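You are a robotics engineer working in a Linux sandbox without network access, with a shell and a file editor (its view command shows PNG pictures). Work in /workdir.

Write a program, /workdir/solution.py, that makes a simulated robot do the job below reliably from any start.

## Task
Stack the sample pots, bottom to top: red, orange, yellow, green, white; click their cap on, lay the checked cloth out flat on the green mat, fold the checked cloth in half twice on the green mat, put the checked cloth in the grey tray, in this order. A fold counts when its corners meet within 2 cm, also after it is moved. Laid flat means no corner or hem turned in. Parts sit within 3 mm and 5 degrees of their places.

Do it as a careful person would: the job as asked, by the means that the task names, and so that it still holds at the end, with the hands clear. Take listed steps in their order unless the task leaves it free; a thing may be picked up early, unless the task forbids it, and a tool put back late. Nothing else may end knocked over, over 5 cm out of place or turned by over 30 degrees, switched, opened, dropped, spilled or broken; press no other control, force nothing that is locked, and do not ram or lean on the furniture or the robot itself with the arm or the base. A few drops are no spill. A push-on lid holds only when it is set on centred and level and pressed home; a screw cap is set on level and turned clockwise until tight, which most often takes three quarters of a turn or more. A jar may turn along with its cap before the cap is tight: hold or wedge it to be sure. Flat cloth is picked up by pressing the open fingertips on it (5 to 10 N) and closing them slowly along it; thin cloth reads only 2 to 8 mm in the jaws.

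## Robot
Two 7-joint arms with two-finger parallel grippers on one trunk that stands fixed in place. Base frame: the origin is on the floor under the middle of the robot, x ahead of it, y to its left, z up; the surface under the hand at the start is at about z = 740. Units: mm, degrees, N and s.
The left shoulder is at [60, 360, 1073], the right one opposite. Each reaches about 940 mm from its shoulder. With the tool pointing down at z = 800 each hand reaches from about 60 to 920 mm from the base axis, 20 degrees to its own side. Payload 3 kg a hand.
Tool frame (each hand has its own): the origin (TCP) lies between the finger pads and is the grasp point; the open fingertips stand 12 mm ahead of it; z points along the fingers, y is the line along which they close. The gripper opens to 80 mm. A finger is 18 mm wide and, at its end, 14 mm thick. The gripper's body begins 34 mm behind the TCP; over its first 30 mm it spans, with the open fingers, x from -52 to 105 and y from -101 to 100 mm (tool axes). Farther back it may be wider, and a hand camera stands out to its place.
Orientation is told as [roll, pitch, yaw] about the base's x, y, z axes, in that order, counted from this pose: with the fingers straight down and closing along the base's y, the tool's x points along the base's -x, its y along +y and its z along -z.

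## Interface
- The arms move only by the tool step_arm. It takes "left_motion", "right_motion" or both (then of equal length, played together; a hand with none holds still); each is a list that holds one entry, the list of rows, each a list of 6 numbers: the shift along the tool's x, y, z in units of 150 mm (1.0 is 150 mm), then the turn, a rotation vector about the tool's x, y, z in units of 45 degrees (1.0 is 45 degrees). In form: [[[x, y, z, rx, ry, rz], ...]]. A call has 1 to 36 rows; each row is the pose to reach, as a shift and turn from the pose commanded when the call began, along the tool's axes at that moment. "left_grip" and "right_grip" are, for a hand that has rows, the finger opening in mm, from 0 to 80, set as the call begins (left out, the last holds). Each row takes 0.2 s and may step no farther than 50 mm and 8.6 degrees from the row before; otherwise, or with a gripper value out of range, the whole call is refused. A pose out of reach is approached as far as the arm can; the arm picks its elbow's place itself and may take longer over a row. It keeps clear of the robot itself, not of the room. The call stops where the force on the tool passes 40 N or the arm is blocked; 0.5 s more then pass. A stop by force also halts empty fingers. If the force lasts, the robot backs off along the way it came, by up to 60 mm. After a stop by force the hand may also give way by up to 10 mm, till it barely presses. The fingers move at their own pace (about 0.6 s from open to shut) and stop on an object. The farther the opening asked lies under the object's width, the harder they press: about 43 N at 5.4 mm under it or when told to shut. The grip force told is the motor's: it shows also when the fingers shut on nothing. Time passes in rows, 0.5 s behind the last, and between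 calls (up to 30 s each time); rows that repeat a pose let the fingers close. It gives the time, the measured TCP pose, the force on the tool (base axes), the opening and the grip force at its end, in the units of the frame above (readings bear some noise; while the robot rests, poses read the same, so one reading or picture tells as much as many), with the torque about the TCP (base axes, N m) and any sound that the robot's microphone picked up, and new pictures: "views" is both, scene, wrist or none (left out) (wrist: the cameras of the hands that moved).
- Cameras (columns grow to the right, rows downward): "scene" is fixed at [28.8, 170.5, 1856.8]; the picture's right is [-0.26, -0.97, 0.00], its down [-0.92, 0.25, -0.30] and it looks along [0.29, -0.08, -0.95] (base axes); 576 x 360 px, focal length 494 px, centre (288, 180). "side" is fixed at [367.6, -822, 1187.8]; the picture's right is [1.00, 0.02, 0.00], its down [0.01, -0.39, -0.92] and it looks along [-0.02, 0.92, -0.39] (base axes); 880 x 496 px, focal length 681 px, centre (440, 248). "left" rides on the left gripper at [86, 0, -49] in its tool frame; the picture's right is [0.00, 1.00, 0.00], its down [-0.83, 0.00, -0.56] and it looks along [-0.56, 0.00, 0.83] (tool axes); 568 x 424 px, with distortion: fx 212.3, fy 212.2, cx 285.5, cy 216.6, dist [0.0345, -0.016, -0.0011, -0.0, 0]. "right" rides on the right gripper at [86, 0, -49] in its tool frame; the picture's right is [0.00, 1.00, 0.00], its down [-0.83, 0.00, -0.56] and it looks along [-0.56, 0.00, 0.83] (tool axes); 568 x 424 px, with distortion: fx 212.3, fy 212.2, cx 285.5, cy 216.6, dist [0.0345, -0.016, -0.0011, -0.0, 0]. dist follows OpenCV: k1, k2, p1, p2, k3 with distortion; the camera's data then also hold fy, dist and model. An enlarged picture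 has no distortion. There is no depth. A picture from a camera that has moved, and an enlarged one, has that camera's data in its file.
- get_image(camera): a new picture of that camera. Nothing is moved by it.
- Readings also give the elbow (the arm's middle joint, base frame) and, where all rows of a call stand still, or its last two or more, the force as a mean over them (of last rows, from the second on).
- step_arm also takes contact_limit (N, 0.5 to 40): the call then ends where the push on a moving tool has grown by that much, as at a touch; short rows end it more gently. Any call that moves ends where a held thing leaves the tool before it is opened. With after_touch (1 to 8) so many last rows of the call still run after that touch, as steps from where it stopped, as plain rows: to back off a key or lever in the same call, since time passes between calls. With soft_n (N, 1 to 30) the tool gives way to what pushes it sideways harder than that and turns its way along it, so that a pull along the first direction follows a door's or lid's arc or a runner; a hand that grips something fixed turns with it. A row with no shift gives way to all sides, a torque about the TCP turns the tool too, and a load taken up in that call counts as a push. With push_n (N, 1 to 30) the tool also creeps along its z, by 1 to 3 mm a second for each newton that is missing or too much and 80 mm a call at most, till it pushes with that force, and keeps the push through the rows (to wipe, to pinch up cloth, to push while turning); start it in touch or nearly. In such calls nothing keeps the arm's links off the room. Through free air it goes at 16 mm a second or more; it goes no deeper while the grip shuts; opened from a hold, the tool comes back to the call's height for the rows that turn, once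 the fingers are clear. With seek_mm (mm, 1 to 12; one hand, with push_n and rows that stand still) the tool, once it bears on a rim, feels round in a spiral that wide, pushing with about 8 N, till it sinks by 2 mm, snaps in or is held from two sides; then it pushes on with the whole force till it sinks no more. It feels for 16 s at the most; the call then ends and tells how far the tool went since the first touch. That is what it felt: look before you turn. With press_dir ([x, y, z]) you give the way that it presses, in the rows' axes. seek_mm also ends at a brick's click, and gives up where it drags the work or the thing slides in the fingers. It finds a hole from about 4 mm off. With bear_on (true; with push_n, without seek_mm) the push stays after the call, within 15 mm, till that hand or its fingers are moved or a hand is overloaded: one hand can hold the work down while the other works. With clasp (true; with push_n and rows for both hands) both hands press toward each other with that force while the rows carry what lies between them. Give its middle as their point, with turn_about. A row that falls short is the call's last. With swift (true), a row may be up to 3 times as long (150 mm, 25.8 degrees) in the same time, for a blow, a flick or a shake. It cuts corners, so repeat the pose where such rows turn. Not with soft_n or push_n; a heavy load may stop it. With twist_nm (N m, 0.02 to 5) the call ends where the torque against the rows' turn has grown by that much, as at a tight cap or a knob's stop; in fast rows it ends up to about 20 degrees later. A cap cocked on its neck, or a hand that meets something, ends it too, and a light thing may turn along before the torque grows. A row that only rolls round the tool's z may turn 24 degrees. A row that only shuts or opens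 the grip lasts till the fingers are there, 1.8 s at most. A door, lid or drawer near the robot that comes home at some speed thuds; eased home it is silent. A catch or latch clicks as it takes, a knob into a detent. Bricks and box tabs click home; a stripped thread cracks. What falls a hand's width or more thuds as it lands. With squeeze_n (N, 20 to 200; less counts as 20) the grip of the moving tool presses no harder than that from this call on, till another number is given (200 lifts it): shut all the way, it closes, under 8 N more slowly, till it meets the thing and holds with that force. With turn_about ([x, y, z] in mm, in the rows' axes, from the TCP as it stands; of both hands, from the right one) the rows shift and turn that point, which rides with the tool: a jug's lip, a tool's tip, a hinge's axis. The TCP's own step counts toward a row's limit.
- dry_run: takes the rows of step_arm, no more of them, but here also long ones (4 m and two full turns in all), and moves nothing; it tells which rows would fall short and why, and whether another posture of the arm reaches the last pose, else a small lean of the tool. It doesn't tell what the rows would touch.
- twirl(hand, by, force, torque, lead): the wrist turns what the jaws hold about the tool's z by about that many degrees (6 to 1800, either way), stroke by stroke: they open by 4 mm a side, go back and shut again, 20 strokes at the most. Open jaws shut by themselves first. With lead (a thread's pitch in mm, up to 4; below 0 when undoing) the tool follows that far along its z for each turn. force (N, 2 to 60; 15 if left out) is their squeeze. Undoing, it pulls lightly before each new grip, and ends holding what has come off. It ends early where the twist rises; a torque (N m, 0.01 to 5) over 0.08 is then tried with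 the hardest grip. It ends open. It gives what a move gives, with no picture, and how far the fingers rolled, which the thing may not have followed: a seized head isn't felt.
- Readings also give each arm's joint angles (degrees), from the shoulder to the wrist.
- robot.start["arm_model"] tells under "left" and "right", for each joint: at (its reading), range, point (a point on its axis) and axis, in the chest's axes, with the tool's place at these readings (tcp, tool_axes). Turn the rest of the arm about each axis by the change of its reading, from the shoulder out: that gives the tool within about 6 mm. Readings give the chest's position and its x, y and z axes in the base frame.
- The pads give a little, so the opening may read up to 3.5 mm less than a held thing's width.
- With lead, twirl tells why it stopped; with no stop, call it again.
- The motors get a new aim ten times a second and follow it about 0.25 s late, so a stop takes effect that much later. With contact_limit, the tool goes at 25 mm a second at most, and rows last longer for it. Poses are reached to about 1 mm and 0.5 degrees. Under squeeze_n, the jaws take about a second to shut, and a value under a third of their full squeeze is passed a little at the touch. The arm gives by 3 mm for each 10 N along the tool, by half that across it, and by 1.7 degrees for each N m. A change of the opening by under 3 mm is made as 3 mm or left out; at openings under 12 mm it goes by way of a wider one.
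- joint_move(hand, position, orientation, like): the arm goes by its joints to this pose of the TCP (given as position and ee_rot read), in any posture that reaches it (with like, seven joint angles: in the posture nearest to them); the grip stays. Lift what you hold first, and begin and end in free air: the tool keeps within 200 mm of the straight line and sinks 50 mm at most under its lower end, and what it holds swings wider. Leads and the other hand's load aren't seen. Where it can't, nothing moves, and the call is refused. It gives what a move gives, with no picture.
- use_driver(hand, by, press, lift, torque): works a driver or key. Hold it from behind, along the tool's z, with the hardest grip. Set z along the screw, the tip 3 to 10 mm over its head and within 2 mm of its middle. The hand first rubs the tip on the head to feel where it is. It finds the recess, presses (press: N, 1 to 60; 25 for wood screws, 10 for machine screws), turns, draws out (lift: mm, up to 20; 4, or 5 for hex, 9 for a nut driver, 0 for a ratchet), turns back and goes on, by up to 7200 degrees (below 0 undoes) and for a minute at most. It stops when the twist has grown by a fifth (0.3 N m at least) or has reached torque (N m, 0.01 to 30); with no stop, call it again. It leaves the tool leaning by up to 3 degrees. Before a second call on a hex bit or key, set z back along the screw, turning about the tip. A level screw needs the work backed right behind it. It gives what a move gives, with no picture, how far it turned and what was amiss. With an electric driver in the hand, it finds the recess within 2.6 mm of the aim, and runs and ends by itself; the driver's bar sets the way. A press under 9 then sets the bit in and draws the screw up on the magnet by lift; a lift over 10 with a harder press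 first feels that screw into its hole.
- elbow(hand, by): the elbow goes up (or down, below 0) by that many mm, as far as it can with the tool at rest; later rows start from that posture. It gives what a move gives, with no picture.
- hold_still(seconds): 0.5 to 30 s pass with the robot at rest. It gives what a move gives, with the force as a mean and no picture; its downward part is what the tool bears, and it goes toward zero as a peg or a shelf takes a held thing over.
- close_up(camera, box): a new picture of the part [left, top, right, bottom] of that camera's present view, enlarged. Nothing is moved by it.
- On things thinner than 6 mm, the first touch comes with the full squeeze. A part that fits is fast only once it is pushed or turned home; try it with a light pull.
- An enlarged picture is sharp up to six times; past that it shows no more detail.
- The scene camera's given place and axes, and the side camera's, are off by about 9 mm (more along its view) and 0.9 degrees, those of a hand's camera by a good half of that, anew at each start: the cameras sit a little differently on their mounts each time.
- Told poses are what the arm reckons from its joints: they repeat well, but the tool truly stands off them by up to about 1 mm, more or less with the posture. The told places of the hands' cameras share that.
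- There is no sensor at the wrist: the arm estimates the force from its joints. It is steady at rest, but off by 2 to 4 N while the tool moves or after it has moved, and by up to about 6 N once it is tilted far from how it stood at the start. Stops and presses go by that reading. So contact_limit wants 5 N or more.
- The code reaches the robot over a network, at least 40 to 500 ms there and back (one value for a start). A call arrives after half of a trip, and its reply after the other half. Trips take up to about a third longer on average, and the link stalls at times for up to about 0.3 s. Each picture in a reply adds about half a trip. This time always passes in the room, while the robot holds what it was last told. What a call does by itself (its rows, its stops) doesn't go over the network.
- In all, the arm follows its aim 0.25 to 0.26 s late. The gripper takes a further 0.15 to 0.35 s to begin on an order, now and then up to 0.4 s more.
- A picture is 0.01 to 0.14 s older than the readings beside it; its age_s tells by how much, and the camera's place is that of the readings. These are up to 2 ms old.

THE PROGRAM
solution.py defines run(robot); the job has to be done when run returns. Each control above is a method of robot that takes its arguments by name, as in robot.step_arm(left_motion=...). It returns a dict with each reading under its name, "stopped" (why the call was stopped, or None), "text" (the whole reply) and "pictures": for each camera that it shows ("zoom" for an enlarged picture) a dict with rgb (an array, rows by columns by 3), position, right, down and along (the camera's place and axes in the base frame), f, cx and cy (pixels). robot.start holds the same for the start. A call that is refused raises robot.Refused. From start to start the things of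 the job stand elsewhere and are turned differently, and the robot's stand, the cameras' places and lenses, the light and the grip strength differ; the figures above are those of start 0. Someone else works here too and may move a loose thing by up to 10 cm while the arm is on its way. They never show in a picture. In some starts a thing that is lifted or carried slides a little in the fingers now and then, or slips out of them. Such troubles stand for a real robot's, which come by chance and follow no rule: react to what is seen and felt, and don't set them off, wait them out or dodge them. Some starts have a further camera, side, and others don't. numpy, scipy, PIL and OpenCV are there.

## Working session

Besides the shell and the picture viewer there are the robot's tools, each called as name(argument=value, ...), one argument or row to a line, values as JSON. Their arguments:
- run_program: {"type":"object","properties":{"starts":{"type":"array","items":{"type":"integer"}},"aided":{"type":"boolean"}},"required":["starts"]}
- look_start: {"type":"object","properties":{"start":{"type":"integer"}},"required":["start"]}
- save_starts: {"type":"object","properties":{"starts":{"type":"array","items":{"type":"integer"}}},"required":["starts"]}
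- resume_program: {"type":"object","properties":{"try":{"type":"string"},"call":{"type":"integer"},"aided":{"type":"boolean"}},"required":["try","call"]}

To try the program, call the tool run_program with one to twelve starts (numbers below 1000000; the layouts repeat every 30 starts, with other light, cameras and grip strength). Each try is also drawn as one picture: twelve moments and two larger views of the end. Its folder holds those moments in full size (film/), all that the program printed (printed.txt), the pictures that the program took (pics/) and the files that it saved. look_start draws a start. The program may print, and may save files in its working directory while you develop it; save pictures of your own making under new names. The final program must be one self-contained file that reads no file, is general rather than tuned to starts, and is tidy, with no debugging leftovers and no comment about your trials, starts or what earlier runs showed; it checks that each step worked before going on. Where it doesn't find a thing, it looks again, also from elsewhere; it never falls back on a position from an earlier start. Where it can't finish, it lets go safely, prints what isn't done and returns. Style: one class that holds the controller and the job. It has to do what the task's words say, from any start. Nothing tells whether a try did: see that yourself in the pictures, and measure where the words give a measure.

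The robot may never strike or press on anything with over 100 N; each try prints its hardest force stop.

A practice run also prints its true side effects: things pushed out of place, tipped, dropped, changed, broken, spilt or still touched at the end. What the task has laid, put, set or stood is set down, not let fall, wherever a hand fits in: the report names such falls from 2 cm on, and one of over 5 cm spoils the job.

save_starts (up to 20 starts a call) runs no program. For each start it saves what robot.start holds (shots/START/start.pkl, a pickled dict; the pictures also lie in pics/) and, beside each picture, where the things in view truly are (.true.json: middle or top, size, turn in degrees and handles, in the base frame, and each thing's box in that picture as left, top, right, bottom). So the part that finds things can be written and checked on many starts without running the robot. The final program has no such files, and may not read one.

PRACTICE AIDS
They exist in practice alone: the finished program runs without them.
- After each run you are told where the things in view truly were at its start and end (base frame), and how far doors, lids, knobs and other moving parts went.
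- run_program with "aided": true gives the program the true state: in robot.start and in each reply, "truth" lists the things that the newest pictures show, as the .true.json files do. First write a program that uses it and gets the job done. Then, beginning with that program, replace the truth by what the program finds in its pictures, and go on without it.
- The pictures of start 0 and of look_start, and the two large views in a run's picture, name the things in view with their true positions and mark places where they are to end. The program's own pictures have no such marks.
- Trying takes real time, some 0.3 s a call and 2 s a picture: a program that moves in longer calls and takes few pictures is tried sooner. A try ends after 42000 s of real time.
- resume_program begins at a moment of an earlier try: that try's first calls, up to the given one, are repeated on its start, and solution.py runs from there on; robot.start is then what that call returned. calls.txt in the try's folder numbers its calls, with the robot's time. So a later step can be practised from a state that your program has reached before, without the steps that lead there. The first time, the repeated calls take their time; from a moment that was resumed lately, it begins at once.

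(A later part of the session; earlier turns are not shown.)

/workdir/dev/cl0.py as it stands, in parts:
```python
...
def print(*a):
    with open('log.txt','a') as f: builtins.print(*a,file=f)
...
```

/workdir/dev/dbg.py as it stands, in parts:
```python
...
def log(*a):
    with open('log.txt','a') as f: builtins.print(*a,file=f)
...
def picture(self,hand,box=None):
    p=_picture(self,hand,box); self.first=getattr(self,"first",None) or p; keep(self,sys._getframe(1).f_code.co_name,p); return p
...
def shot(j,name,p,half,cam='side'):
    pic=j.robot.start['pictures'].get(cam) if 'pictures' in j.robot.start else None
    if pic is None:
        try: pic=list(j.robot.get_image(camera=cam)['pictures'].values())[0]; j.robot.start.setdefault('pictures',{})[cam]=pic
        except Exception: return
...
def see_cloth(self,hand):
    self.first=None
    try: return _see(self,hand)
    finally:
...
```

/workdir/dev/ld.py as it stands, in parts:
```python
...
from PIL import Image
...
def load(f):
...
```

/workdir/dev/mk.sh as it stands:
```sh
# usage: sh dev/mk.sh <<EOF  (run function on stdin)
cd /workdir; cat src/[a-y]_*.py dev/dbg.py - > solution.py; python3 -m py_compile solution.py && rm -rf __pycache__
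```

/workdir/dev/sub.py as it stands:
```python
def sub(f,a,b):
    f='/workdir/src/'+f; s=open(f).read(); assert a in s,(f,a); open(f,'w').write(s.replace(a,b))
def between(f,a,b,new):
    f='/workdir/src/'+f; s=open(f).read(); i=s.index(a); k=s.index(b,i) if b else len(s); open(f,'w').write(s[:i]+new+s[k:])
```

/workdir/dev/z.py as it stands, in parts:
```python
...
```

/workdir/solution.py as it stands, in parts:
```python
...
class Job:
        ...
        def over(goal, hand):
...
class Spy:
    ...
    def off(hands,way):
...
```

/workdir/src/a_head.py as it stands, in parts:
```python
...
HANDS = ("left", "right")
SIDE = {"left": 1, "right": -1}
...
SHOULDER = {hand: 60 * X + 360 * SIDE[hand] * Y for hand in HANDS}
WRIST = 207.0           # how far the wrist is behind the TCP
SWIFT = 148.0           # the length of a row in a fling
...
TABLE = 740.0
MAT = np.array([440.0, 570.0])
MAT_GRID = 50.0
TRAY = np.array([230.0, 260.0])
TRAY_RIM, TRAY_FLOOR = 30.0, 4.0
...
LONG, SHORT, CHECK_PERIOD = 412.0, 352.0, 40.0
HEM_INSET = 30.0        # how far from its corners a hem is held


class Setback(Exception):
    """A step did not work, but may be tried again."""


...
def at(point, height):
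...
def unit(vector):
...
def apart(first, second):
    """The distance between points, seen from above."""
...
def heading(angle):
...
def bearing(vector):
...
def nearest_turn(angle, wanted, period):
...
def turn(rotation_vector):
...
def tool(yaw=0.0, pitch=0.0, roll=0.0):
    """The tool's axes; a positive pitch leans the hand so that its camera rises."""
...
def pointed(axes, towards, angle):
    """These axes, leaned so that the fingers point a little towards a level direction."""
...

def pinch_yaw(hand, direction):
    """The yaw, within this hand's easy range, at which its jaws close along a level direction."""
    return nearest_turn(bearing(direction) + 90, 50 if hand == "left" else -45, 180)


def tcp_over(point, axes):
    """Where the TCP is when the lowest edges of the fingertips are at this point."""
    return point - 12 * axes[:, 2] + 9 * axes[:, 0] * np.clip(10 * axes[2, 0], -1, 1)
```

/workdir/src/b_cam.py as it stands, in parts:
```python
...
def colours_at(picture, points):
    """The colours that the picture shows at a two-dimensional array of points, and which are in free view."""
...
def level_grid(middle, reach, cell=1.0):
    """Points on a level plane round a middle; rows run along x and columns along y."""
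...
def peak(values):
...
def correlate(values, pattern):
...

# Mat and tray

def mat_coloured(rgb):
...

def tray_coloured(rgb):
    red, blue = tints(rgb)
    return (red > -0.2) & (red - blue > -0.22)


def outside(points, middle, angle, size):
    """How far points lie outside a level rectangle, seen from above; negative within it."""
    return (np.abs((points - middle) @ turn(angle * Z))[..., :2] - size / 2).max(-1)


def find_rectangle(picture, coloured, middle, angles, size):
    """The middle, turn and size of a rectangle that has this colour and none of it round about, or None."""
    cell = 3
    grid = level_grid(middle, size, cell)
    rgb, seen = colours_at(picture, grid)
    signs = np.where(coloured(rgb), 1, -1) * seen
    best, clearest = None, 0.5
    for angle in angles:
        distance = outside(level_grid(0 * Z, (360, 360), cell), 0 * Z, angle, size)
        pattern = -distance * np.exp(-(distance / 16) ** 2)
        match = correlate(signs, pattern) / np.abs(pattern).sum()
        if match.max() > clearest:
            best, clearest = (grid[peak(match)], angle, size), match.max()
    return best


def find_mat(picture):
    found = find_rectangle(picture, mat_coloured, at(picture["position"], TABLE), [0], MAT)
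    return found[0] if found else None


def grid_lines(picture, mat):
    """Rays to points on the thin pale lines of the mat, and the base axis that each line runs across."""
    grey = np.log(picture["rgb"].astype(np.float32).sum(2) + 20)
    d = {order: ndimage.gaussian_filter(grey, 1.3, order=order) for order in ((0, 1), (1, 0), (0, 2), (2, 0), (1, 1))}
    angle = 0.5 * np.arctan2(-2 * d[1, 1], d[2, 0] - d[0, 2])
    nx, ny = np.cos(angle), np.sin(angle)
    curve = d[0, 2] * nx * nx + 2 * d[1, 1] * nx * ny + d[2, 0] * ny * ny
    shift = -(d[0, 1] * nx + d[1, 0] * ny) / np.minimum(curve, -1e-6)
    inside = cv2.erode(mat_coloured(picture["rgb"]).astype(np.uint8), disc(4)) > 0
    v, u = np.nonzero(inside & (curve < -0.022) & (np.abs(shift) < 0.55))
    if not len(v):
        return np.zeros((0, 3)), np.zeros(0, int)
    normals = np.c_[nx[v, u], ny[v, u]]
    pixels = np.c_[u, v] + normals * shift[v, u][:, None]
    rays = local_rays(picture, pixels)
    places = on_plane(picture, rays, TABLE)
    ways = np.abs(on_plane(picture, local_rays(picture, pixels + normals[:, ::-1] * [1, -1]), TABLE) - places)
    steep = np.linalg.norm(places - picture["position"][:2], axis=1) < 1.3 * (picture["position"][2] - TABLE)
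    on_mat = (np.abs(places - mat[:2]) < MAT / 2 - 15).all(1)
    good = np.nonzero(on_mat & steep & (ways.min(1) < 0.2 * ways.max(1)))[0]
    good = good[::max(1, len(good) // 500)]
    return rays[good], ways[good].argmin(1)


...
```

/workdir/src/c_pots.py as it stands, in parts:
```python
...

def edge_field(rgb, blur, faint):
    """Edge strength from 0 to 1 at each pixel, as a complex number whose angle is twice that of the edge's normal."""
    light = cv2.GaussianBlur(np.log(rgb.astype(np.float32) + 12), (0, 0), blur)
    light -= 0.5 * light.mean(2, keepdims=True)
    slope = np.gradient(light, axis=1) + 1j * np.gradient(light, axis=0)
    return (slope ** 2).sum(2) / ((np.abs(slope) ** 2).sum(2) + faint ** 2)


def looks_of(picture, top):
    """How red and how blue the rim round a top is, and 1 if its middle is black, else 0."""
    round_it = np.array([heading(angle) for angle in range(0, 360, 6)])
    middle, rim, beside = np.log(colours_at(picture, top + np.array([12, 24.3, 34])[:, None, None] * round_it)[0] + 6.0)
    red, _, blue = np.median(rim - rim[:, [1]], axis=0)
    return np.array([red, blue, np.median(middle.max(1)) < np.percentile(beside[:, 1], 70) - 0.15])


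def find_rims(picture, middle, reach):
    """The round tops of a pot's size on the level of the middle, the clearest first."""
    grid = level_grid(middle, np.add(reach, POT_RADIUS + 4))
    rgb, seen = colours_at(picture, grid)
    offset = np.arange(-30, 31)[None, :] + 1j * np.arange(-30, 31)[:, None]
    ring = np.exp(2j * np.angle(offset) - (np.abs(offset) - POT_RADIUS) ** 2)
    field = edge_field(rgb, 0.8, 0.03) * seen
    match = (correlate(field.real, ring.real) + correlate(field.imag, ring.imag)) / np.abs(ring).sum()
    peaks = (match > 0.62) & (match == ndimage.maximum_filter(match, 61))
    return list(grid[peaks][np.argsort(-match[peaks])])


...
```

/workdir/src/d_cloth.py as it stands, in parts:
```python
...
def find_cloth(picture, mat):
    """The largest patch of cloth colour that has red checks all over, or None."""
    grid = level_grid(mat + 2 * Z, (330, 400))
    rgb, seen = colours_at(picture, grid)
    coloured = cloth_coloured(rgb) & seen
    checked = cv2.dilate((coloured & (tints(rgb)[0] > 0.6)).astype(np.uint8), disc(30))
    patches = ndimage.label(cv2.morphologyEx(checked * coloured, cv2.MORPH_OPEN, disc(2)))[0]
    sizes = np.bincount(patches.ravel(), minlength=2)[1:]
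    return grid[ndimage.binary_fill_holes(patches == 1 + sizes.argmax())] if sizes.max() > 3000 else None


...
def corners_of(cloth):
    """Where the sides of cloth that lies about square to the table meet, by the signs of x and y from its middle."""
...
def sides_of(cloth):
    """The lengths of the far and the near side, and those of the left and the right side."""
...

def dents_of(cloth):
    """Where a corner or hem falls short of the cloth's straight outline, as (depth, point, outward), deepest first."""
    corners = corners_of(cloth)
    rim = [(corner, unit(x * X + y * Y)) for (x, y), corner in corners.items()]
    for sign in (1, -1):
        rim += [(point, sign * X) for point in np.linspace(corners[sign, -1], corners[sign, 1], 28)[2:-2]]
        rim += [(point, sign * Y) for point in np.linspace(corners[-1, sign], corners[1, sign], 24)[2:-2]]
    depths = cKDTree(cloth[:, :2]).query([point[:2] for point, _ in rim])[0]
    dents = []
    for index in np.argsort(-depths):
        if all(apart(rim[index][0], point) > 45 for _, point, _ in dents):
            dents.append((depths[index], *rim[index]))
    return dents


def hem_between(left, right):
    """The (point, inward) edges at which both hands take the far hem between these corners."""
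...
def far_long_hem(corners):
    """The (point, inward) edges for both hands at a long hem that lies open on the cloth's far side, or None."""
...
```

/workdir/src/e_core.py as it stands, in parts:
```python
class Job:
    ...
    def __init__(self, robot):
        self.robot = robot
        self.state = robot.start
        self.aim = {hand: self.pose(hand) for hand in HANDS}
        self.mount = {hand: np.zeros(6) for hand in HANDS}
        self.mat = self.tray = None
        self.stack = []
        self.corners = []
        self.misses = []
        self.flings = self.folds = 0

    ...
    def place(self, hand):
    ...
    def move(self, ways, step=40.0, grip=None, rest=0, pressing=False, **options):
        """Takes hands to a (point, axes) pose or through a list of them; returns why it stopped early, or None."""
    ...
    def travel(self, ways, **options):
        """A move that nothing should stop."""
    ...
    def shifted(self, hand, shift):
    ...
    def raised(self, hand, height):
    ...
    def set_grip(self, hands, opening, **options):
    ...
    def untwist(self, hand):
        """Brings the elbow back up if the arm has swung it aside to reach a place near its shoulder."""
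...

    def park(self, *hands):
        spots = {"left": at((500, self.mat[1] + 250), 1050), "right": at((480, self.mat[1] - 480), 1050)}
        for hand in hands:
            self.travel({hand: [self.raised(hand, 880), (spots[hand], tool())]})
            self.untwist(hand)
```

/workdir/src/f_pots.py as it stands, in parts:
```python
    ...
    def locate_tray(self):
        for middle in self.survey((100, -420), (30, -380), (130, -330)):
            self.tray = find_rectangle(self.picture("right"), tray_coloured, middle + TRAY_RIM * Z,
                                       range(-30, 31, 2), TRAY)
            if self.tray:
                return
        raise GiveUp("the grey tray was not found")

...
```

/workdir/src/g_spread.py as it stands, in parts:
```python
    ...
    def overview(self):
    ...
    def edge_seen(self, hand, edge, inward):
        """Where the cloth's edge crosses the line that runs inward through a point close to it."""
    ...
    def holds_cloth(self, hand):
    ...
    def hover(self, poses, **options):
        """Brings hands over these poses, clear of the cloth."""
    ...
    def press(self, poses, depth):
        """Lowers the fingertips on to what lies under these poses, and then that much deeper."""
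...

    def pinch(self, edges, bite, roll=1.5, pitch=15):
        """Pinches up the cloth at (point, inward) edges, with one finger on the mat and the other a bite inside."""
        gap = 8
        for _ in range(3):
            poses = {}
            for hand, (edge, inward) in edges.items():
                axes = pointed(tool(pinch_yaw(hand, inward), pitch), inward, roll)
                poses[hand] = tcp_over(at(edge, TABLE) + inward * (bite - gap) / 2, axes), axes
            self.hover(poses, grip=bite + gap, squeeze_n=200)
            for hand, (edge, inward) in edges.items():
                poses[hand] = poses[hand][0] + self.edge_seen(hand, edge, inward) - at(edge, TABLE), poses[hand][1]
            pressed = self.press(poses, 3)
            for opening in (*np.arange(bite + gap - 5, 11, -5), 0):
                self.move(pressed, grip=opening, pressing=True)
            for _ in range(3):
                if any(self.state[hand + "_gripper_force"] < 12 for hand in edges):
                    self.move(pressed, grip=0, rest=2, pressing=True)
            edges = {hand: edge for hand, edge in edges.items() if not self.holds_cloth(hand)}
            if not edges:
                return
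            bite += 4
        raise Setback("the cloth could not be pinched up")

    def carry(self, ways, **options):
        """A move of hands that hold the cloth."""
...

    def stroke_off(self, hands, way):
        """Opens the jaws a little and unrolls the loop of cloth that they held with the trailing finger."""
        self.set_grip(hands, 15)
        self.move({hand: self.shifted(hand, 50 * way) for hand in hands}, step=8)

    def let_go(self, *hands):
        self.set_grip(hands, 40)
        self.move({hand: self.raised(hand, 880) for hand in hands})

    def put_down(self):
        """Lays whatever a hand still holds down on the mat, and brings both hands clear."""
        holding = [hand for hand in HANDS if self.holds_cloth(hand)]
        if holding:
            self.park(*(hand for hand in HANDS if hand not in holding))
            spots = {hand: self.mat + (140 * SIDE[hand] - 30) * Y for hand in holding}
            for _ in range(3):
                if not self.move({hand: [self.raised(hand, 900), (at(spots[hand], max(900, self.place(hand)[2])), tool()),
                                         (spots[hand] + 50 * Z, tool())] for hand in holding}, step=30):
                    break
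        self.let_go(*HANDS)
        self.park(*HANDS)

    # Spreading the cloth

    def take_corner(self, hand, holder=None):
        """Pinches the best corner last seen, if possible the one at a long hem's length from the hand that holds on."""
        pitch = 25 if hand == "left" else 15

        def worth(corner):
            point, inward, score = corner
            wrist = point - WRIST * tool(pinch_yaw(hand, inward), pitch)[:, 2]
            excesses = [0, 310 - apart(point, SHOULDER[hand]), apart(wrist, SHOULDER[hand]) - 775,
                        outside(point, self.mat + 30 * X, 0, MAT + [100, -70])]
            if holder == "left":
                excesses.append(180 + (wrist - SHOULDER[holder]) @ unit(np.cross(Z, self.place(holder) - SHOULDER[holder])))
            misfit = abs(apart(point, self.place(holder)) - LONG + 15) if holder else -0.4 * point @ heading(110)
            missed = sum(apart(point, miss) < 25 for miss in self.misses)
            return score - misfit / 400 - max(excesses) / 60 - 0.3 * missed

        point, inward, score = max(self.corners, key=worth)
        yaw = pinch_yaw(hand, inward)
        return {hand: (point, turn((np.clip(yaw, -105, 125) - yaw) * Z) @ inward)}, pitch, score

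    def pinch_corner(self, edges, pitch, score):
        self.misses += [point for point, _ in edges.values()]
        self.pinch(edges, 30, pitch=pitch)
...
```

```bash
cd /workdir; python3 - <<'E'
exec(open('dev/sub.py').read())
between('a_head.py','def pinch_yaw','def tcp_over','''def jaws_along(hand, point, direction):
    """The yaw within a hand's range at which its jaws close best along a level direction, and by how much it is off."""
    straight = bearing(point - SHOULDER[hand])
    yaw = nearest_turn(bearing(direction) + 90, straight + 69 * SIDE[hand], 180)
    skew = np.clip(yaw, straight - 122, straight + 122) - yaw
    return yaw + skew, skew


''')
between('b_cam.py','def tray_coloured','def outside','')
between('b_cam.py','def find_rectangle','def grid_lines','''def find_mat(picture):
    """The middle of the green rectangle that has no green round about, or None."""
    grid = level_grid(at(picture["position"], TABLE), MAT, 3)
    rgb, seen = colours_at(picture, grid)
    distance = outside(level_grid(0 * Z, (360, 360), 3), 0 * Z, 0, MAT)
    pattern = -distance * np.exp(-(distance / 16) ** 2)
    match = correlate(np.where(mat_coloured(rgb), 1, -1) * seen, pattern) / np.abs(pattern).sum()
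    return grid[peak(match)] if match.max() > 0.5 else None


def find_tray(picture, middle):
    """The middle, turn and size of the rectangle of edges that is the tray's rim, or None."""
    grid = level_grid(middle + TRAY_RIM * Z, (270, 290), 2)
    rgb, seen = colours_at(picture, grid)
    field = edge_field(rgb, 0.7, 0.03) * seen
    best, clearest = None, 0.3
    for angle in range(-30, 31):
        distance = outside(level_grid(0 * Z, (180, 180), 2), 0 * Z, angle, TRAY)
        normal = np.gradient(distance, axis=1) + 1j * np.gradient(distance, axis=0)
        match = match_edges(field, np.exp(2j * np.angle(normal) - (distance / 2) ** 2))
        if match.max() > clearest:
            best, clearest = (grid[peak(match)], angle, TRAY), match.max()
    find_tray.score = clearest
    return best


''')
s=open('src/c_pots.py').read(); i=s.index('def edge_field'); k=s.index('def looks_of'); ef=s[i:k]
sub('c_pots.py',ef,'')
sub('b_cam.py','# Mat and tray',ef+'''def match_edges(field, outline):
    """For each place, the share of an outline, given like an edge field, that is found there."""
    return (correlate(field.real, outline.real) + correlate(field.imag, outline.imag)) / np.abs(outline).sum()


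# Mat and tray''')
sub('c_pots.py','''    field = edge_field(rgb, 0.8, 0.03) * seen
    match = (correlate(field.real, ring.real) + correlate(field.imag, ring.imag)) / np.abs(ring).sum()
''','''    match = match_edges(edge_field(rgb, 0.8, 0.03) * seen, ring)
''')
sub('f_pots.py','''find_rectangle(self.picture("right"), tray_coloured, middle + TRAY_RIM * Z,
                                       range(-30, 31, 2), TRAY)''','find_tray(self.picture("right"), middle)')
E
cat > dev/t9.py <<'E'
exec(open('/workdir/dev/ld.py').read())
for size in ([222,252],[226,256],[230,260])[1:2] if len(sys.argv)>1 else ([218,248],[222,252],[226,256],[230,260]):
    TRAY=np.array(size,float); out=[]
    for f in sorted(glob.glob('/workdir/runs/'+(sys.argv[1] if len(sys.argv)>1 else '')+'*/*locate_tray.pkl')):
        p,T,mat,pose=pickle.load(open(f,'rb')); t=time.time()
        r=find_tray(p,at(pose['right'][0]+[-60,20,0],TABLE)); t=time.time()-t
        out.append('%d:%d'%(100*find_tray.score,apart(r[0],np.array(T['grey tray']['centre']))) if r else 'X')
    print(size,' '.join(out),round(t,2))
E
python3 dev/t9.py
```

```text
[218, 248] 75:18 75:10 78:11 78:12 74:10 69:18 73:12 56:8 77:9 76:9 62:15 55:195 62:6 74:9 67:6 78:11 74:17 77:11 66:20 0.92
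[222, 252] 80:16 82:1 76:2 82:2 77:1 81:1 79:1 55:2 79:2 81:1 64:15 52:194 62:22 79:1 69:5 82:16 83:15 79:17 71:1 0.89
[226, 256] 84:2 85:1 77:1 81:1 81:2 84:1 80:1 56:0 80:2 83:1 67:17 48:189 65:2 78:2 67:5 84:2 85:0 84:1 73:1 0.94
[230, 260] 79:0 78:1 76:3 78:4 75:3 78:3 74:2 52:3 69:0 76:1 64:5 47:189 60:2 76:1 57:11 79:0 80:0 77:1 65:1 0.94
```

```bash
cd /workdir; python3 - <<'E'
exec(open('dev/sub.py').read())
sub('b_cam.py','None, 0.3','None, 0.52'); sub('b_cam.py','    find_tray.score = clearest\n','')
sub('a_head.py','TRAY = np.array([230.0, 260.0])','TRAY = np.array([229.0, 259.0])')
sub('d_cloth.py','''def dents_of''','''def measures(cloth, length, width, under, over):
    """Whether the cloth fills a rectangle that lies across the table and has these sides, within two margins."""
    excess = sides_of(cloth) - [[length], [width]]
    return -under < excess.min() and excess.max() < over and len(cloth) > (length - under / 3) * (width - under / 3)


def dents_of''')
sub('d_cloth.py','''    return grid[ndimage.binary_fill_holes(patches == 1 + sizes.argmax())] if sizes.max() > 3000 else None''','''    return grid[ndimage.binary_fill_holes(patches == 1 + sizes.argmax())] if sizes.max() > 8000 else None''')
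sub('g_spread.py','''            poses = {}
            for hand, (edge, inward) in edges.items():
                axes = pointed(tool(pinch_yaw(hand, inward), pitch), inward, roll)
''','''            poses = {}
            for hand, (edge, inward) in edges.items():
                yaw, skew = jaws_along(hand, edge, inward)
                inward = turn(skew * Z) @ inward
                axes = pointed(tool(yaw, pitch), inward, roll)
''')
between('g_spread.py','    def stroke_off',None,'''    def let_go(self, *hands):
        self.set_grip(hands, 40)
        self.move({hand: self.raised(hand, 880) for hand in hands})

    def put_down(self):
        """Trails whatever a hand still holds down on to the mat, and lets go."""
        holding = [hand for hand in HANDS if self.holds_cloth(hand) and self.place(hand)[2] > TABLE + 25]
        if holding:
            for hand in HANDS:
                if hand not in holding:
                    self.let_go(hand)
                    self.move({hand: self.berth(hand)})
            spots = {hand: self.mat + (140 * SIDE[hand] if len(holding) > 1 else -90) * Y for hand in holding}
            for _ in range(3):
                if not self.move({hand: [self.raised(hand, 950), (at(spot + 80 * X, max(950, self.place(hand)[2])), tool()),
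                                         (spot - 120 * X + 45 * Z, tool())] for hand, spot in spots.items()}, step=30):
                    break
        self.let_go(*HANDS)

    def smooth(self, point, outward, height):
        """Strokes a corner or hem outward with the shut fingertips, and pats down the crease that a pinch has left."""
        axes = tool(jaws_along("left", point, outward)[0])
        start, end = (tcp_over(point - reach * outward, axes) for reach in (60, 16))
        self.hover({"left": (start, axes)}, grip=0)
        self.travel({"left": (start + 16 * Z, axes)}, step=25)
        self.travel({"left": [(spot, axes) for spot in (start + height * Z, end + height * Z, end + PAT * Z)]}, step=6, rest=2)
        self.travel({"left": self.raised("left", 850)})

    def drag(self, cloth, goal, angle=0):
        """Draws the cloth over the mat under the fingertips until its middle is at the goal and its turn is this."""
        corners = corners_of(cloth)
        middle = np.mean(list(corners.values()), axis=0)
        spin = turn((angle + 90 - bearing(sum(y * corner for (_, y), corner in corners.items()))) * Z)
        way = unit(goal - middle)
        axes = spin.T @ tool(0, 8)
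        poses = {"left": (tcp_over(middle + 0.2 * sides_of(cloth).min() * way, axes), axes)}
        self.hover(poses, grip=70)
        point = self.press(poses, 0.7)["left"][0]
        self.travel({"left": (goal + spin @ (point - middle), spin @ axes)}, step=10, pressing=True)

    # Spreading the cloth

    @property
    def lane(self):
        """The y of the line along the mat that suits the reach of both arms."""
        return np.clip(270, self.mat[1] - 62, self.mat[1] + 40)

    @property
    def far_hem(self):
        """The farthest x on the mat at which the right hand still takes the cloth's hem with ease."""
        return np.interp(self.lane, [280, 335], [685, 655])

    def best_corner(self, hand, holder=None):
        """The best of the corners last seen, if possible the one at a long hem's length from the hand that holds on."""
        def rated(corner):
            point, inward, score = corner
            yaw, skew = jaws_along(hand, point, inward)
            wrist = point - WRIST * tool(yaw, CORNER_PITCH[hand])[:, 2]
            excesses = [0, 310 - apart(point, SHOULDER[hand]), apart(wrist, SHOULDER[hand]) - 770, abs(skew) / 3,
                        outside(point, self.mat + 30 * X, 0, MAT + [100, -20])]
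            if holder == "left":
                arm = self.place("left") - SHOULDER["left"]
                excesses.append(170 + (wrist - SHOULDER["left"]) @ unit(np.cross(Z, arm)))
            return point, inward, score - max(excesses) / 60 - 0.3 * sum(apart(point, miss) < 40 for miss in self.misses)

        def worth(corner):
            point, _, score = corner
            if holder:
                return score - abs(apart(point, self.place(holder)) - LONG + 15) / 400
            return score + point @ heading(110) / 1000

        return max(map(rated, self.corners), key=worth)

    def pinch_corner(self, hand, corner):
        self.misses.append(corner[0])
        self.pinch({hand: corner[:2]}, 30, pitch=CORNER_PITCH[hand])
        self.misses = []

    def take_two_corners(self):
        """Casts the cloth over the mat from one corner until another lies open for the right hand."""
        self.pinch_corner("left", self.best_corner("left"))
        tip, way, length = self.mat + [-105, -235, 0], heading(53), np.hypot(LONG, SHORT)
        for yaw, enough in ((20, 0.62), (80, 0.55), (-30, 0.45), (50, 0.0)):
            start, *swing = [(tip + length * (along * way + height * Z) + 50 * Z, tool(yaw)) for along, height in CAST]
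            self.park("right")
            self.carry({"left": [self.raised("left", 900), (at(start[0], 1295), start[1]), start]}, rest=4)
            self.carry({"left": swing}, step=SWIFT, rest=1)
            self.travel({"right": (self.mat + [20, -230, 290], tool(0, 15))})
            cloth = self.see_cloth("right")
            if cloth is None:
                length = SHORT
                continue
            corner = self.best_corner("right", "left")
            if corner[2] > enough:
                return self.pinch_corner("right", corner)
            length = np.clip(apart(cloth, self.place("left")).max() + 40, SHORT, np.hypot(LONG, SHORT))
        raise Setback("no second corner came to lie open")

    def abreast(self, span, right_axes, stations):
        """Ways for both hands, this far apart across the mat, through (x, height, lean of the fingers) stations."""
        return {hand: [(np.array([x, self.lane + SIDE[hand] * span / 2, TABLE + height]), pointed(axes, X, lean))
                       for x, height, lean in stations] for hand, axes in zip(HANDS, (tool(90, 15), right_axes))}

    def stretch(self, widest, right_axes):
        """Lifts the cloth that both hands hold and draws it taut; returns how far apart they then are."""
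        span = np.clip(apart(*map(self.place, HANDS)), 290, min(widest, 460)) - 20
        self.carry(self.abreast(span, right_axes, [(540, 210, 0), (420, 440, 0)]), step=35)
        self.move(self.abreast(widest, right_axes, [(420, 440, 0)]), step=3, contact_limit=6)
        log('span', apart(*map(self.place, HANDS)))
        return apart(*map(self.place, HANDS))

    def fling(self, span, right_axes, hang, hem, way):
        """Flings the cloth along x in this way (1 or -1), and brings the hands down just short of the x of the hem."""
        top = hang + 45
        start, *swing = [(hem + way * along, height, way * lean) for along, height, lean in
                         ((100, top, 0), (190, top, 7), (280, top, 14), (370, top, 20), (270, top - 50, 15), (60, 42, 0))]
        self.carry(self.abreast(span, right_axes, [start]), rest=3)
        self.carry(self.abreast(span, right_axes, swing), step=SWIFT, rest=1)

    def fling_by_corners(self):
        """Gives the left hand a new corner, and flings the cloth open from it and the one in the right hand."""
        if self.holds_cloth("right") and self.flings < 4:
            self.pinch_corner("left", self.best_corner("left", "right"))
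        else:
            self.let_go("right")
            self.park("right")
            self.take_two_corners()
            self.flings = 0
        axes = pointed(tool(), Y, 15)
        span = self.stretch(np.hypot(LONG, SHORT) - 60, axes)
        hang = np.interp(span, [SHORT - 10, SHORT + 10, LONG + 10, LONG + 50], [LONG, SHORT, SHORT, 290])
        self.fling(span - 25, axes, hang, 280, 1)
        self.let_go("left")
        self.flings += 1

    def lay_by_hem(self, hem, way=-1):
        """Takes the far hem, flings the cloth out and lays the hem down; flung away from the robot, it turns over."""
        self.let_go("right")
        self.pinch(hem, 30)
        axes = tool(-80, 15)
        span = self.stretch(LONG - 2 * HEM_INSET + 4, axes) - 4
        x = self.far_hem if way < 0 else 290
        self.fling(span, axes, SHORT, x, way)
        self.carry(self.abreast(span, axes, [(x + 25 * way, 35, -5 * way), (x + 42 * way, 23, -10 * way)]), step=10)
        self.set_grip(HANDS, 30)
        self.move({hand: self.shifted(hand, -40 * way * X) for hand in HANDS}, step=8)
        self.park("right")
        self.smoothings = 0

    def spread(self, cloth):
        """Does the next thing that this cloth needs to come to lie flat."""
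        if measures(cloth, LONG, SHORT, 24, 24) and not self.holds_cloth("right"):
            corners = corners_of(cloth)
            dents = [dent for dent in dents_of(cloth)[:4] if dent[0] > 5]
            if self.smoothings < 2 and dents and dents[0][0] < 25:
                self.smoothings += 1
                for _, point, outward in dents:
                    self.smooth(point, outward, 10 - 2.5 * self.smoothings)
            else:
                self.lay_by_hem(hem_between(corners[1, 1], corners[1, -1]), 1 if self.smoothings else -1)
        elif far_long_hem(self.corners) and self.lays < 3:
            self.lays += 1
            self.lay_by_hem(far_long_hem(self.corners))
        else:
            self.lays = 0
            self.fling_by_corners()

''')
sub('e_core.py','self.flings = self.folds = 0','self.flings = self.lays = self.smoothings = self.folds = 0')
between('e_core.py','    def park',None,'''    def berth(self, hand):
        return self.mat + ([0, 250, 310] if hand == "left" else [-20, -480, 310]), tool()

    def park(self, *hands):
        for hand in hands:
            self.travel({hand: [self.raised(hand, 880), self.berth(hand)]})
            self.untwist(hand)

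''')
sub('a_head.py','''HEM_INSET = 30.0        # how far from its corners a hem is held
''','''HEM_INSET = 30.0        # how far from its corners a hem is held
PAT = 4.5               # the height at which the fingertips flatten cloth without bearing on the mat
CORNER_PITCH = {"left": 25, "right": 15}
# The way of a hand that casts hanging cloth out behind it: along the mat and above it, in lengths of the cloth.
CAST = ((0.59, 0.93), (0.41, 0.92), (0.22, 0.92), (0.04, 0.92), (0.22, 0.83), (1.0, 0.02))
''')
E
cat > src/h_fold.py <<'E'
    # Folding and putting away

    def turn_over(self, goals, inward, short, height):
        """Carries the held hem in an arch until it is this short of the goals on the opposite edge, and unrolls it."""
        def before(goal, hand):
            return tcp_over(goal + height * Z - short * inward, axes[hand]), axes[hand]

        axes = {hand: self.aim[hand][1] for hand in goals}
        ways = {}
        for hand, goal in goals.items():
            start, end = self.place(hand), before(goal, hand)[0]
            crown = (start + end) / 2 + 0.43 * apart(start, end) * Z
            ways[hand] = [(point, axes[hand]) for point in (start + 20 * inward + 40 * Z, crown, end - 50 * inward + 50 * Z)]
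        self.carry(ways, step=22)
        self.carry({hand: before(self.edge_seen(hand, goal, -inward), hand) for hand, goal in goals.items()}, step=12)
        peek(self, 'down')
        self.set_grip(goals, 15)
        self.move({hand: [self.shifted(hand, along * inward + rise * Z)
                          for along, rise in ((10, 0), (16, 4), (short + 6, 4), (short + 6, PAT - height))]
                   for hand in goals}, step=5, rest=2)
        self.move({hand: self.raised(hand, 880) for hand in goals})
        peek(self, 'off')
        self.park("right")
        self.folds += 1
        self.smoothings = 0

    def fold_lengthwise(self, cloth):
        corners = corners_of(cloth)
        goals = hem_between(corners[-1, 1], corners[-1, -1])
        self.pinch(hem_between(corners[1, 1], corners[1, -1]), 30)
        self.turn_over({hand: goal for hand, (goal, _) in goals.items()}, goals["left"][1], 27, 5)

    def fold_across(self, cloth):
        corners = corners_of(cloth)
        edge, goal = (corners[-1, y] + 85 * unit(corners[1, y] - corners[-1, y]) for y in (-1, 1))
        self.pinch({"left": (edge, unit(goal - edge))}, 34, roll=2.5, pitch=0)
        self.turn_over({"left": goal}, unit(goal - edge), 31, 10)

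    def put_in_tray(self, cloth):
        """Takes the cloth by its last fold, so that the layers stay together, and trails it over the rim."""
        middle, angle, _ = self.tray
        corners = corners_of(cloth)
        edge, opposite = ((corners[1, y] + corners[-1, y]) / 2 for y in (-1, 1))
        self.park("left")
        self.pinch({"right": (edge, unit(opposite - edge))}, self.bite, roll=3.2, pitch=0)
        back = heading(angle + 90)
        end = at(middle - (LONG / 4 + 3 - self.bite) * back, TABLE + TRAY_FLOOR + 20)
        self.carry({"right": [self.shifted("right", 15 * Y + 50 * Z), self.shifted("right", 80 * Z)]}, step=15)
        peek(self, 'up')
        self.carry({"right": [(end + 125 * back + 75 * Z, tool(angle)), (end + 40 * back + 50 * Z, tool(angle))]}, step=20)
        peek(self, 'over')
        self.carry({"right": (end, tool(angle))}, step=10)
        peek(self, 'in')
        self.set_grip(["right"], 24)
        self.move({"right": self.raised("right", 880)}, step=15)

E
cat >> dev/dbg.py <<'E'
def peek(j,name):
    if j.robot.truth:
        h=min(HANDS,key=lambda h:j.place(h)[2]); o=j.robot.get_image(camera=h); cv2.imwrite(f'{j.robot.n:03d}_{name}.png',o['pictures'][h]['rgb'][...,::-1]); log('peek',name,j.place(h).astype(int),j.robot.cloth())
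E
(cat dev/h8.txt; cat <<'E'
    j.bite=32
    p=j.pinch
    def pinch(e,*a,**k):
        p(e,*a,**k)
        for o,q in ((0,100),(1,200),(0,200),(0,30),(0,200)):
            w=[h for h in e if j.state[h+'_gripper_force']<12]
            if w: log('try',o,q); j.set_grip(w,o,squeeze_n=q,pressing=True)
    j.pinch=pinch
    j.drag(j.overview(),np.array([j.far_hem-176,j.lane,740.]))
    j.fold_lengthwise(j.overview())
    j.drag(j.overview(),j.mat+75*X); c=corners_of(j.overview())
    for y in (1,-1): j.smooth(c[-1,y],unit(-X+y*Y),8)
    j.fold_across(j.overview()); c=corners_of(j.overview())
    j.smooth(c[-1,1],unit(-X+Y),14)
    j.locate_tray(); j.park('right'); j.drag(j.overview(),j.mat+[75,-160,0]); j.put_in_tray(j.overview()); j.locate_tray(); log('END',j.robot.cloth()); shot(j,'end',j.tray[0],130)
E
) | sh dev/mk.sh
```

```text
(no output)
```

resume_program(
  try="038_start8",
  call=121,
  aided=true,
)

```text
start 8: the program ran to its end; ended at 480 s after 129 calls; force stops 0; side effects: none; picture: runs/041_start8/film.png
truly, at the start (base frame, mm): red sample pot middle [397.0, 17.0, 760.0], turned -23.0 degrees; orange sample pot middle [322.0, -185.0, 760.0], turned -80.0 degrees; yellow sample pot middle [404.0, -174.0, 760.0], turned 61.0 degrees; green sample pot middle [391.0, -77.0, 760.0], turned -114.0 degrees; white sample pot middle [302.0, 39.0, 760.0], turned -103.0 degrees; black pot cap middle [299.0, -55.0, 748.0], turned -153.0 degrees; checked cloth middle [486.0, 278.0, 764.0], its own corners [[459.0, 250.0, 741.0], [525.0, 181.0, 741.0], [432.0, 258.0, 772.0], [423.0, 429.0, 741.0]], 17% lying open; green mat top [498.0, 345.0, 740.0], turned -90.0 degrees; grey tray top [573.0, -95.0, 744.0], turned -90.0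 degrees; grey tray middle [573.0, -95.0, 755.0], turned -90.0 degrees
truly, at the end (base frame, mm): red sample pot middle [397.0, 17.0, 760.0], turned -23.0 degrees; orange sample pot middle [322.0, -185.0, 760.0], turned -80.0 degrees; yellow sample pot middle [404.0, -174.0, 760.0], turned 61.0 degrees; green sample pot middle [391.0, -77.0, 760.0], turned -114.0 degrees; white sample pot middle [302.0, 39.0, 760.0], turned -103.0 degrees; black pot cap middle [299.0, -55.0, 748.0], turned -153.0 degrees; checked cloth middle [563.0, -82.0, 748.0], its own corners [[466.0, -1.0, 750.0], [467.0, -8.0, 751.0], [478.0, 24.0, 745.0], [480.0, 21.0, 752.0]], 26% lying open; green mat top [498.0, 345.0, 740.0], turned -90.0 degrees; grey tray top [573.0, -95.0, 744.0], turned -90.0 degrees; grey tray middle [573.0, -95.0, 755.0], turned -90.0 degrees; yellow t-shirt middle [391.0, 795.0, 770.0], its own corners (two of the hem, then the upper outer ends) [[314.0, 816.0, 742.0], [380.0, 766.0, 744.0], [379.0, 709.0, 741.0], [336.0, 884.0, 741.0]], the middle of its top edge [490.0, 770.0, 749.0], 17% lying open
```

```bash
cd /workdir; D=$(dev/L); grep -E "^(cloth|peek|END)" $D/log.txt | sed 's/, /,/g'; grep -B1 -A1 "^try" $D/log.txt | sed -E 's/\[[^]]*\]//g' | cut -c1-90 | head -24; python3 dev/z.py 6 0.55 $D
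```

```text
cloth 0.99 [413 418 349 343] [7,6,6] [[713,124,744],[362,120,743],[362,531,741],[712,516,746]] 0.98 top751 d[350,351,392,411,528,537]
cloth 1.01 [412 418 355 354] [7,7,5] [[694,85,744],[341,79,742],[340,489,742],[688,481,749]] 0.99 top749 d[348,353,396,410,531,537]
peek down [384 111 758] [[388,80,748],[357,76,746],[349,489,742],[390,473,755]] 0.51 top760 d[31,45,393,398,410,413]
peek off [351 111 878] [[353,83,747],[357,76,743],[348,488,741],[353,484,750]] 0.51 top756 d[9,11,401,405,408,412]
cloth 0.521 [424 418 180 180] [9,4,4] [[353,83,747],[357,76,743],[348,488,741],[353,484,750]] 0.51 top756 d[9,11,401,405,408,412]
cloth 0.519 [426 410 181 181] [6,5,3] [[461,138,748],[464,131,743],[461,535,741],[466,531,750]] 0.5 top756 d[9,11,393,397,400,404]
cloth 0.519 [425 410 181 180] [5,5,3] [[460,138,747],[464,131,743],[461,536,742],[465,534,753]] 0.5 top757 d[9,11,396,398,403,405]
peek down [544 498 762] [[465,473,767],[480,461,766],[463,528,741],[466,527,747]] 0.26 top767 d[6,19,57,60,70,73]
peek off [543 535 880] [[458,528,751],[462,526,753],[463,528,741],[466,528,743]] 0.26 top761 d[3,4,10,11,11,12]
cloth 0.268 [215 211 181 183] [3,3,2] [[458,528,751],[462,526,753],[463,528,741],[466,528,743]] 0.26 top761 d[3,4,10,11,11,12]
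cloth 0.268 [215 211 180 183] [3,2,2] [[458,528,749],[462,527,751],[463,528,741],[466,529,742]] 0.26 top761 d[3,4,9,10,10,10]
cloth 0.269 [213 211 180 186] [4,4,3] [[480,287,749],[484,284,751],[485,287,741],[488,288,742]] 0.27 top762 d[3,5,9,10,10,10]
peek up [572  91 829] [[473,233,750],[473,224,750],[480,245,741],[482,246,744]] 0.21 top839 d[3,9,16,16,23,24]
peek over [ 571 -127  813] [[464,15,757],[464,8,756],[475,31,766],[479,29,768]] 0.22 top822 d[4,7,21,23,27,28]
peek in [ 571 -166  767] [[466,-1,749],[467,-9,751],[478,24,745],[480,21,753]] 0.25 top791 d[8,8,26,28,32,35]
END [[466,-1,750],[467,-8,751],[478,24,745],[480,21,752]] 0.26 top770 d[7,7,26,28,31,34]
#27 281.7 pinch<pinch l  F6.3 o3.4 g8 j3=-7 r  F6.0 o3.0 g4 j3=10 
try 0 100
#28 282.6 pinch<fold_lengthwise l  F6.4 o3.4 g8 j3=-7 r  F5.9 o3.0 g5 j3=10 
try 1 200
#29 288.2 pinch<fold_lengthwise l  F6.5 o3.4 g8 j3=-7 r  F6.0 o3.0 g5 j3=10 
try 0 200
#30 293.9 pinch<fold_lengthwise l  F6.3 o3.4 g7 j3=-7 r  F6.0 o3.0 g4 j3=10 
try 0 30
#31 295.5 pinch<fold_lengthwise l  F8.4 o2.7 g28 j3=-7 r  F7.4 o2.3 g28 j3=10 
```

View /workdir/pics/m.png

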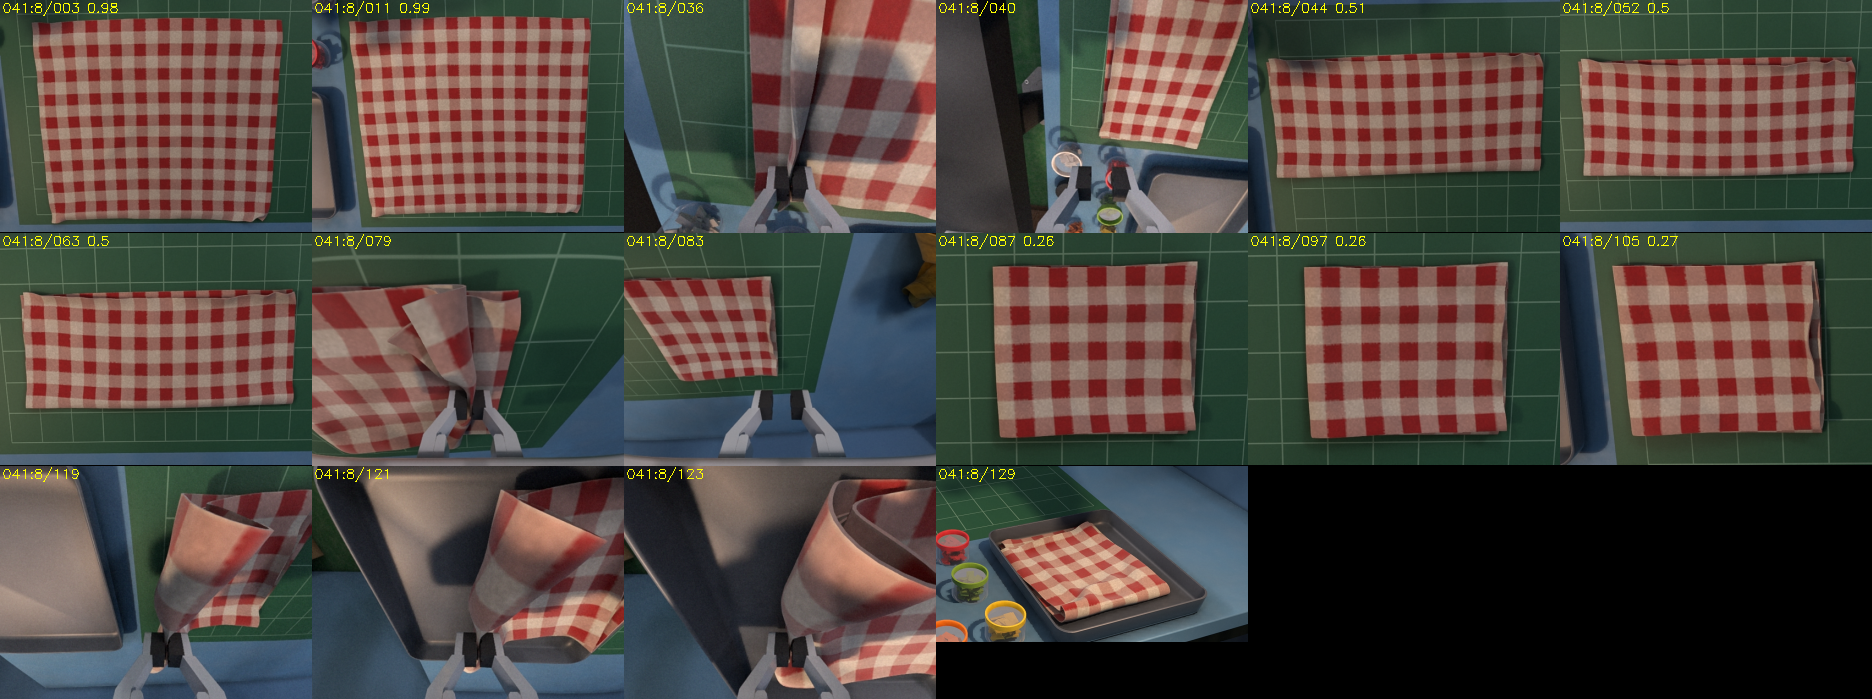

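```bash
cd /workdir; python3 - <<'E'
exec(open('dev/sub.py').read())
sub('g_spread.py','roll=1.5, pitch=15):','roll=1.5, pitch=15, gap=8):'); sub('g_spread.py','        gap = 8\n','')
sub('g_spread.py','''            for _ in range(3):
                if any(self.state[hand + "_gripper_force"] < 12 for hand in edges):
                    self.move(pressed, grip=0, rest=2, pressing=True)
''','''            for _ in range(3):
                if any(self.state[hand + "_gripper_force"] < 14 for hand in edges):
                    self.move(pressed, grip=0, squeeze_n=30, pressing=True)
''')
sub('h_fold.py','self.bite, roll=3.2, pitch=0)','self.bite, roll=self.roll, pitch=0, gap=self.gap)')
sub('h_fold.py','LONG / 4 + 3 - self.bite','LONG / 4 + 8 - self.bite')
sub('h_fold.py','''        self.set_grip(["right"], 24)
''','''        self.set_grip(["right"], 60)
''')
E
sed -n '224,228p' runs/041_start8/calls.txt; cat > dev/r_t.py <<'E'
    j.tray=(np.array([573,-95,770.]),0,TRAY); j.put_in_tray(j.see_cloth('left')); peek(j,'off'); j.park('right'); shot(j,'end',j.tray[0],130)
E
(cat dev/h8.txt; echo "    j.bite,j.gap,j.roll=72,-18,0"; cat dev/r_t.py) | sh dev/mk.sh
```

```text
224 442.1 s step_arm
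225 442.3 s get_image
226 442.7 s close_up
227 445.3 s step_arm
228 448.9 s step_arm
```

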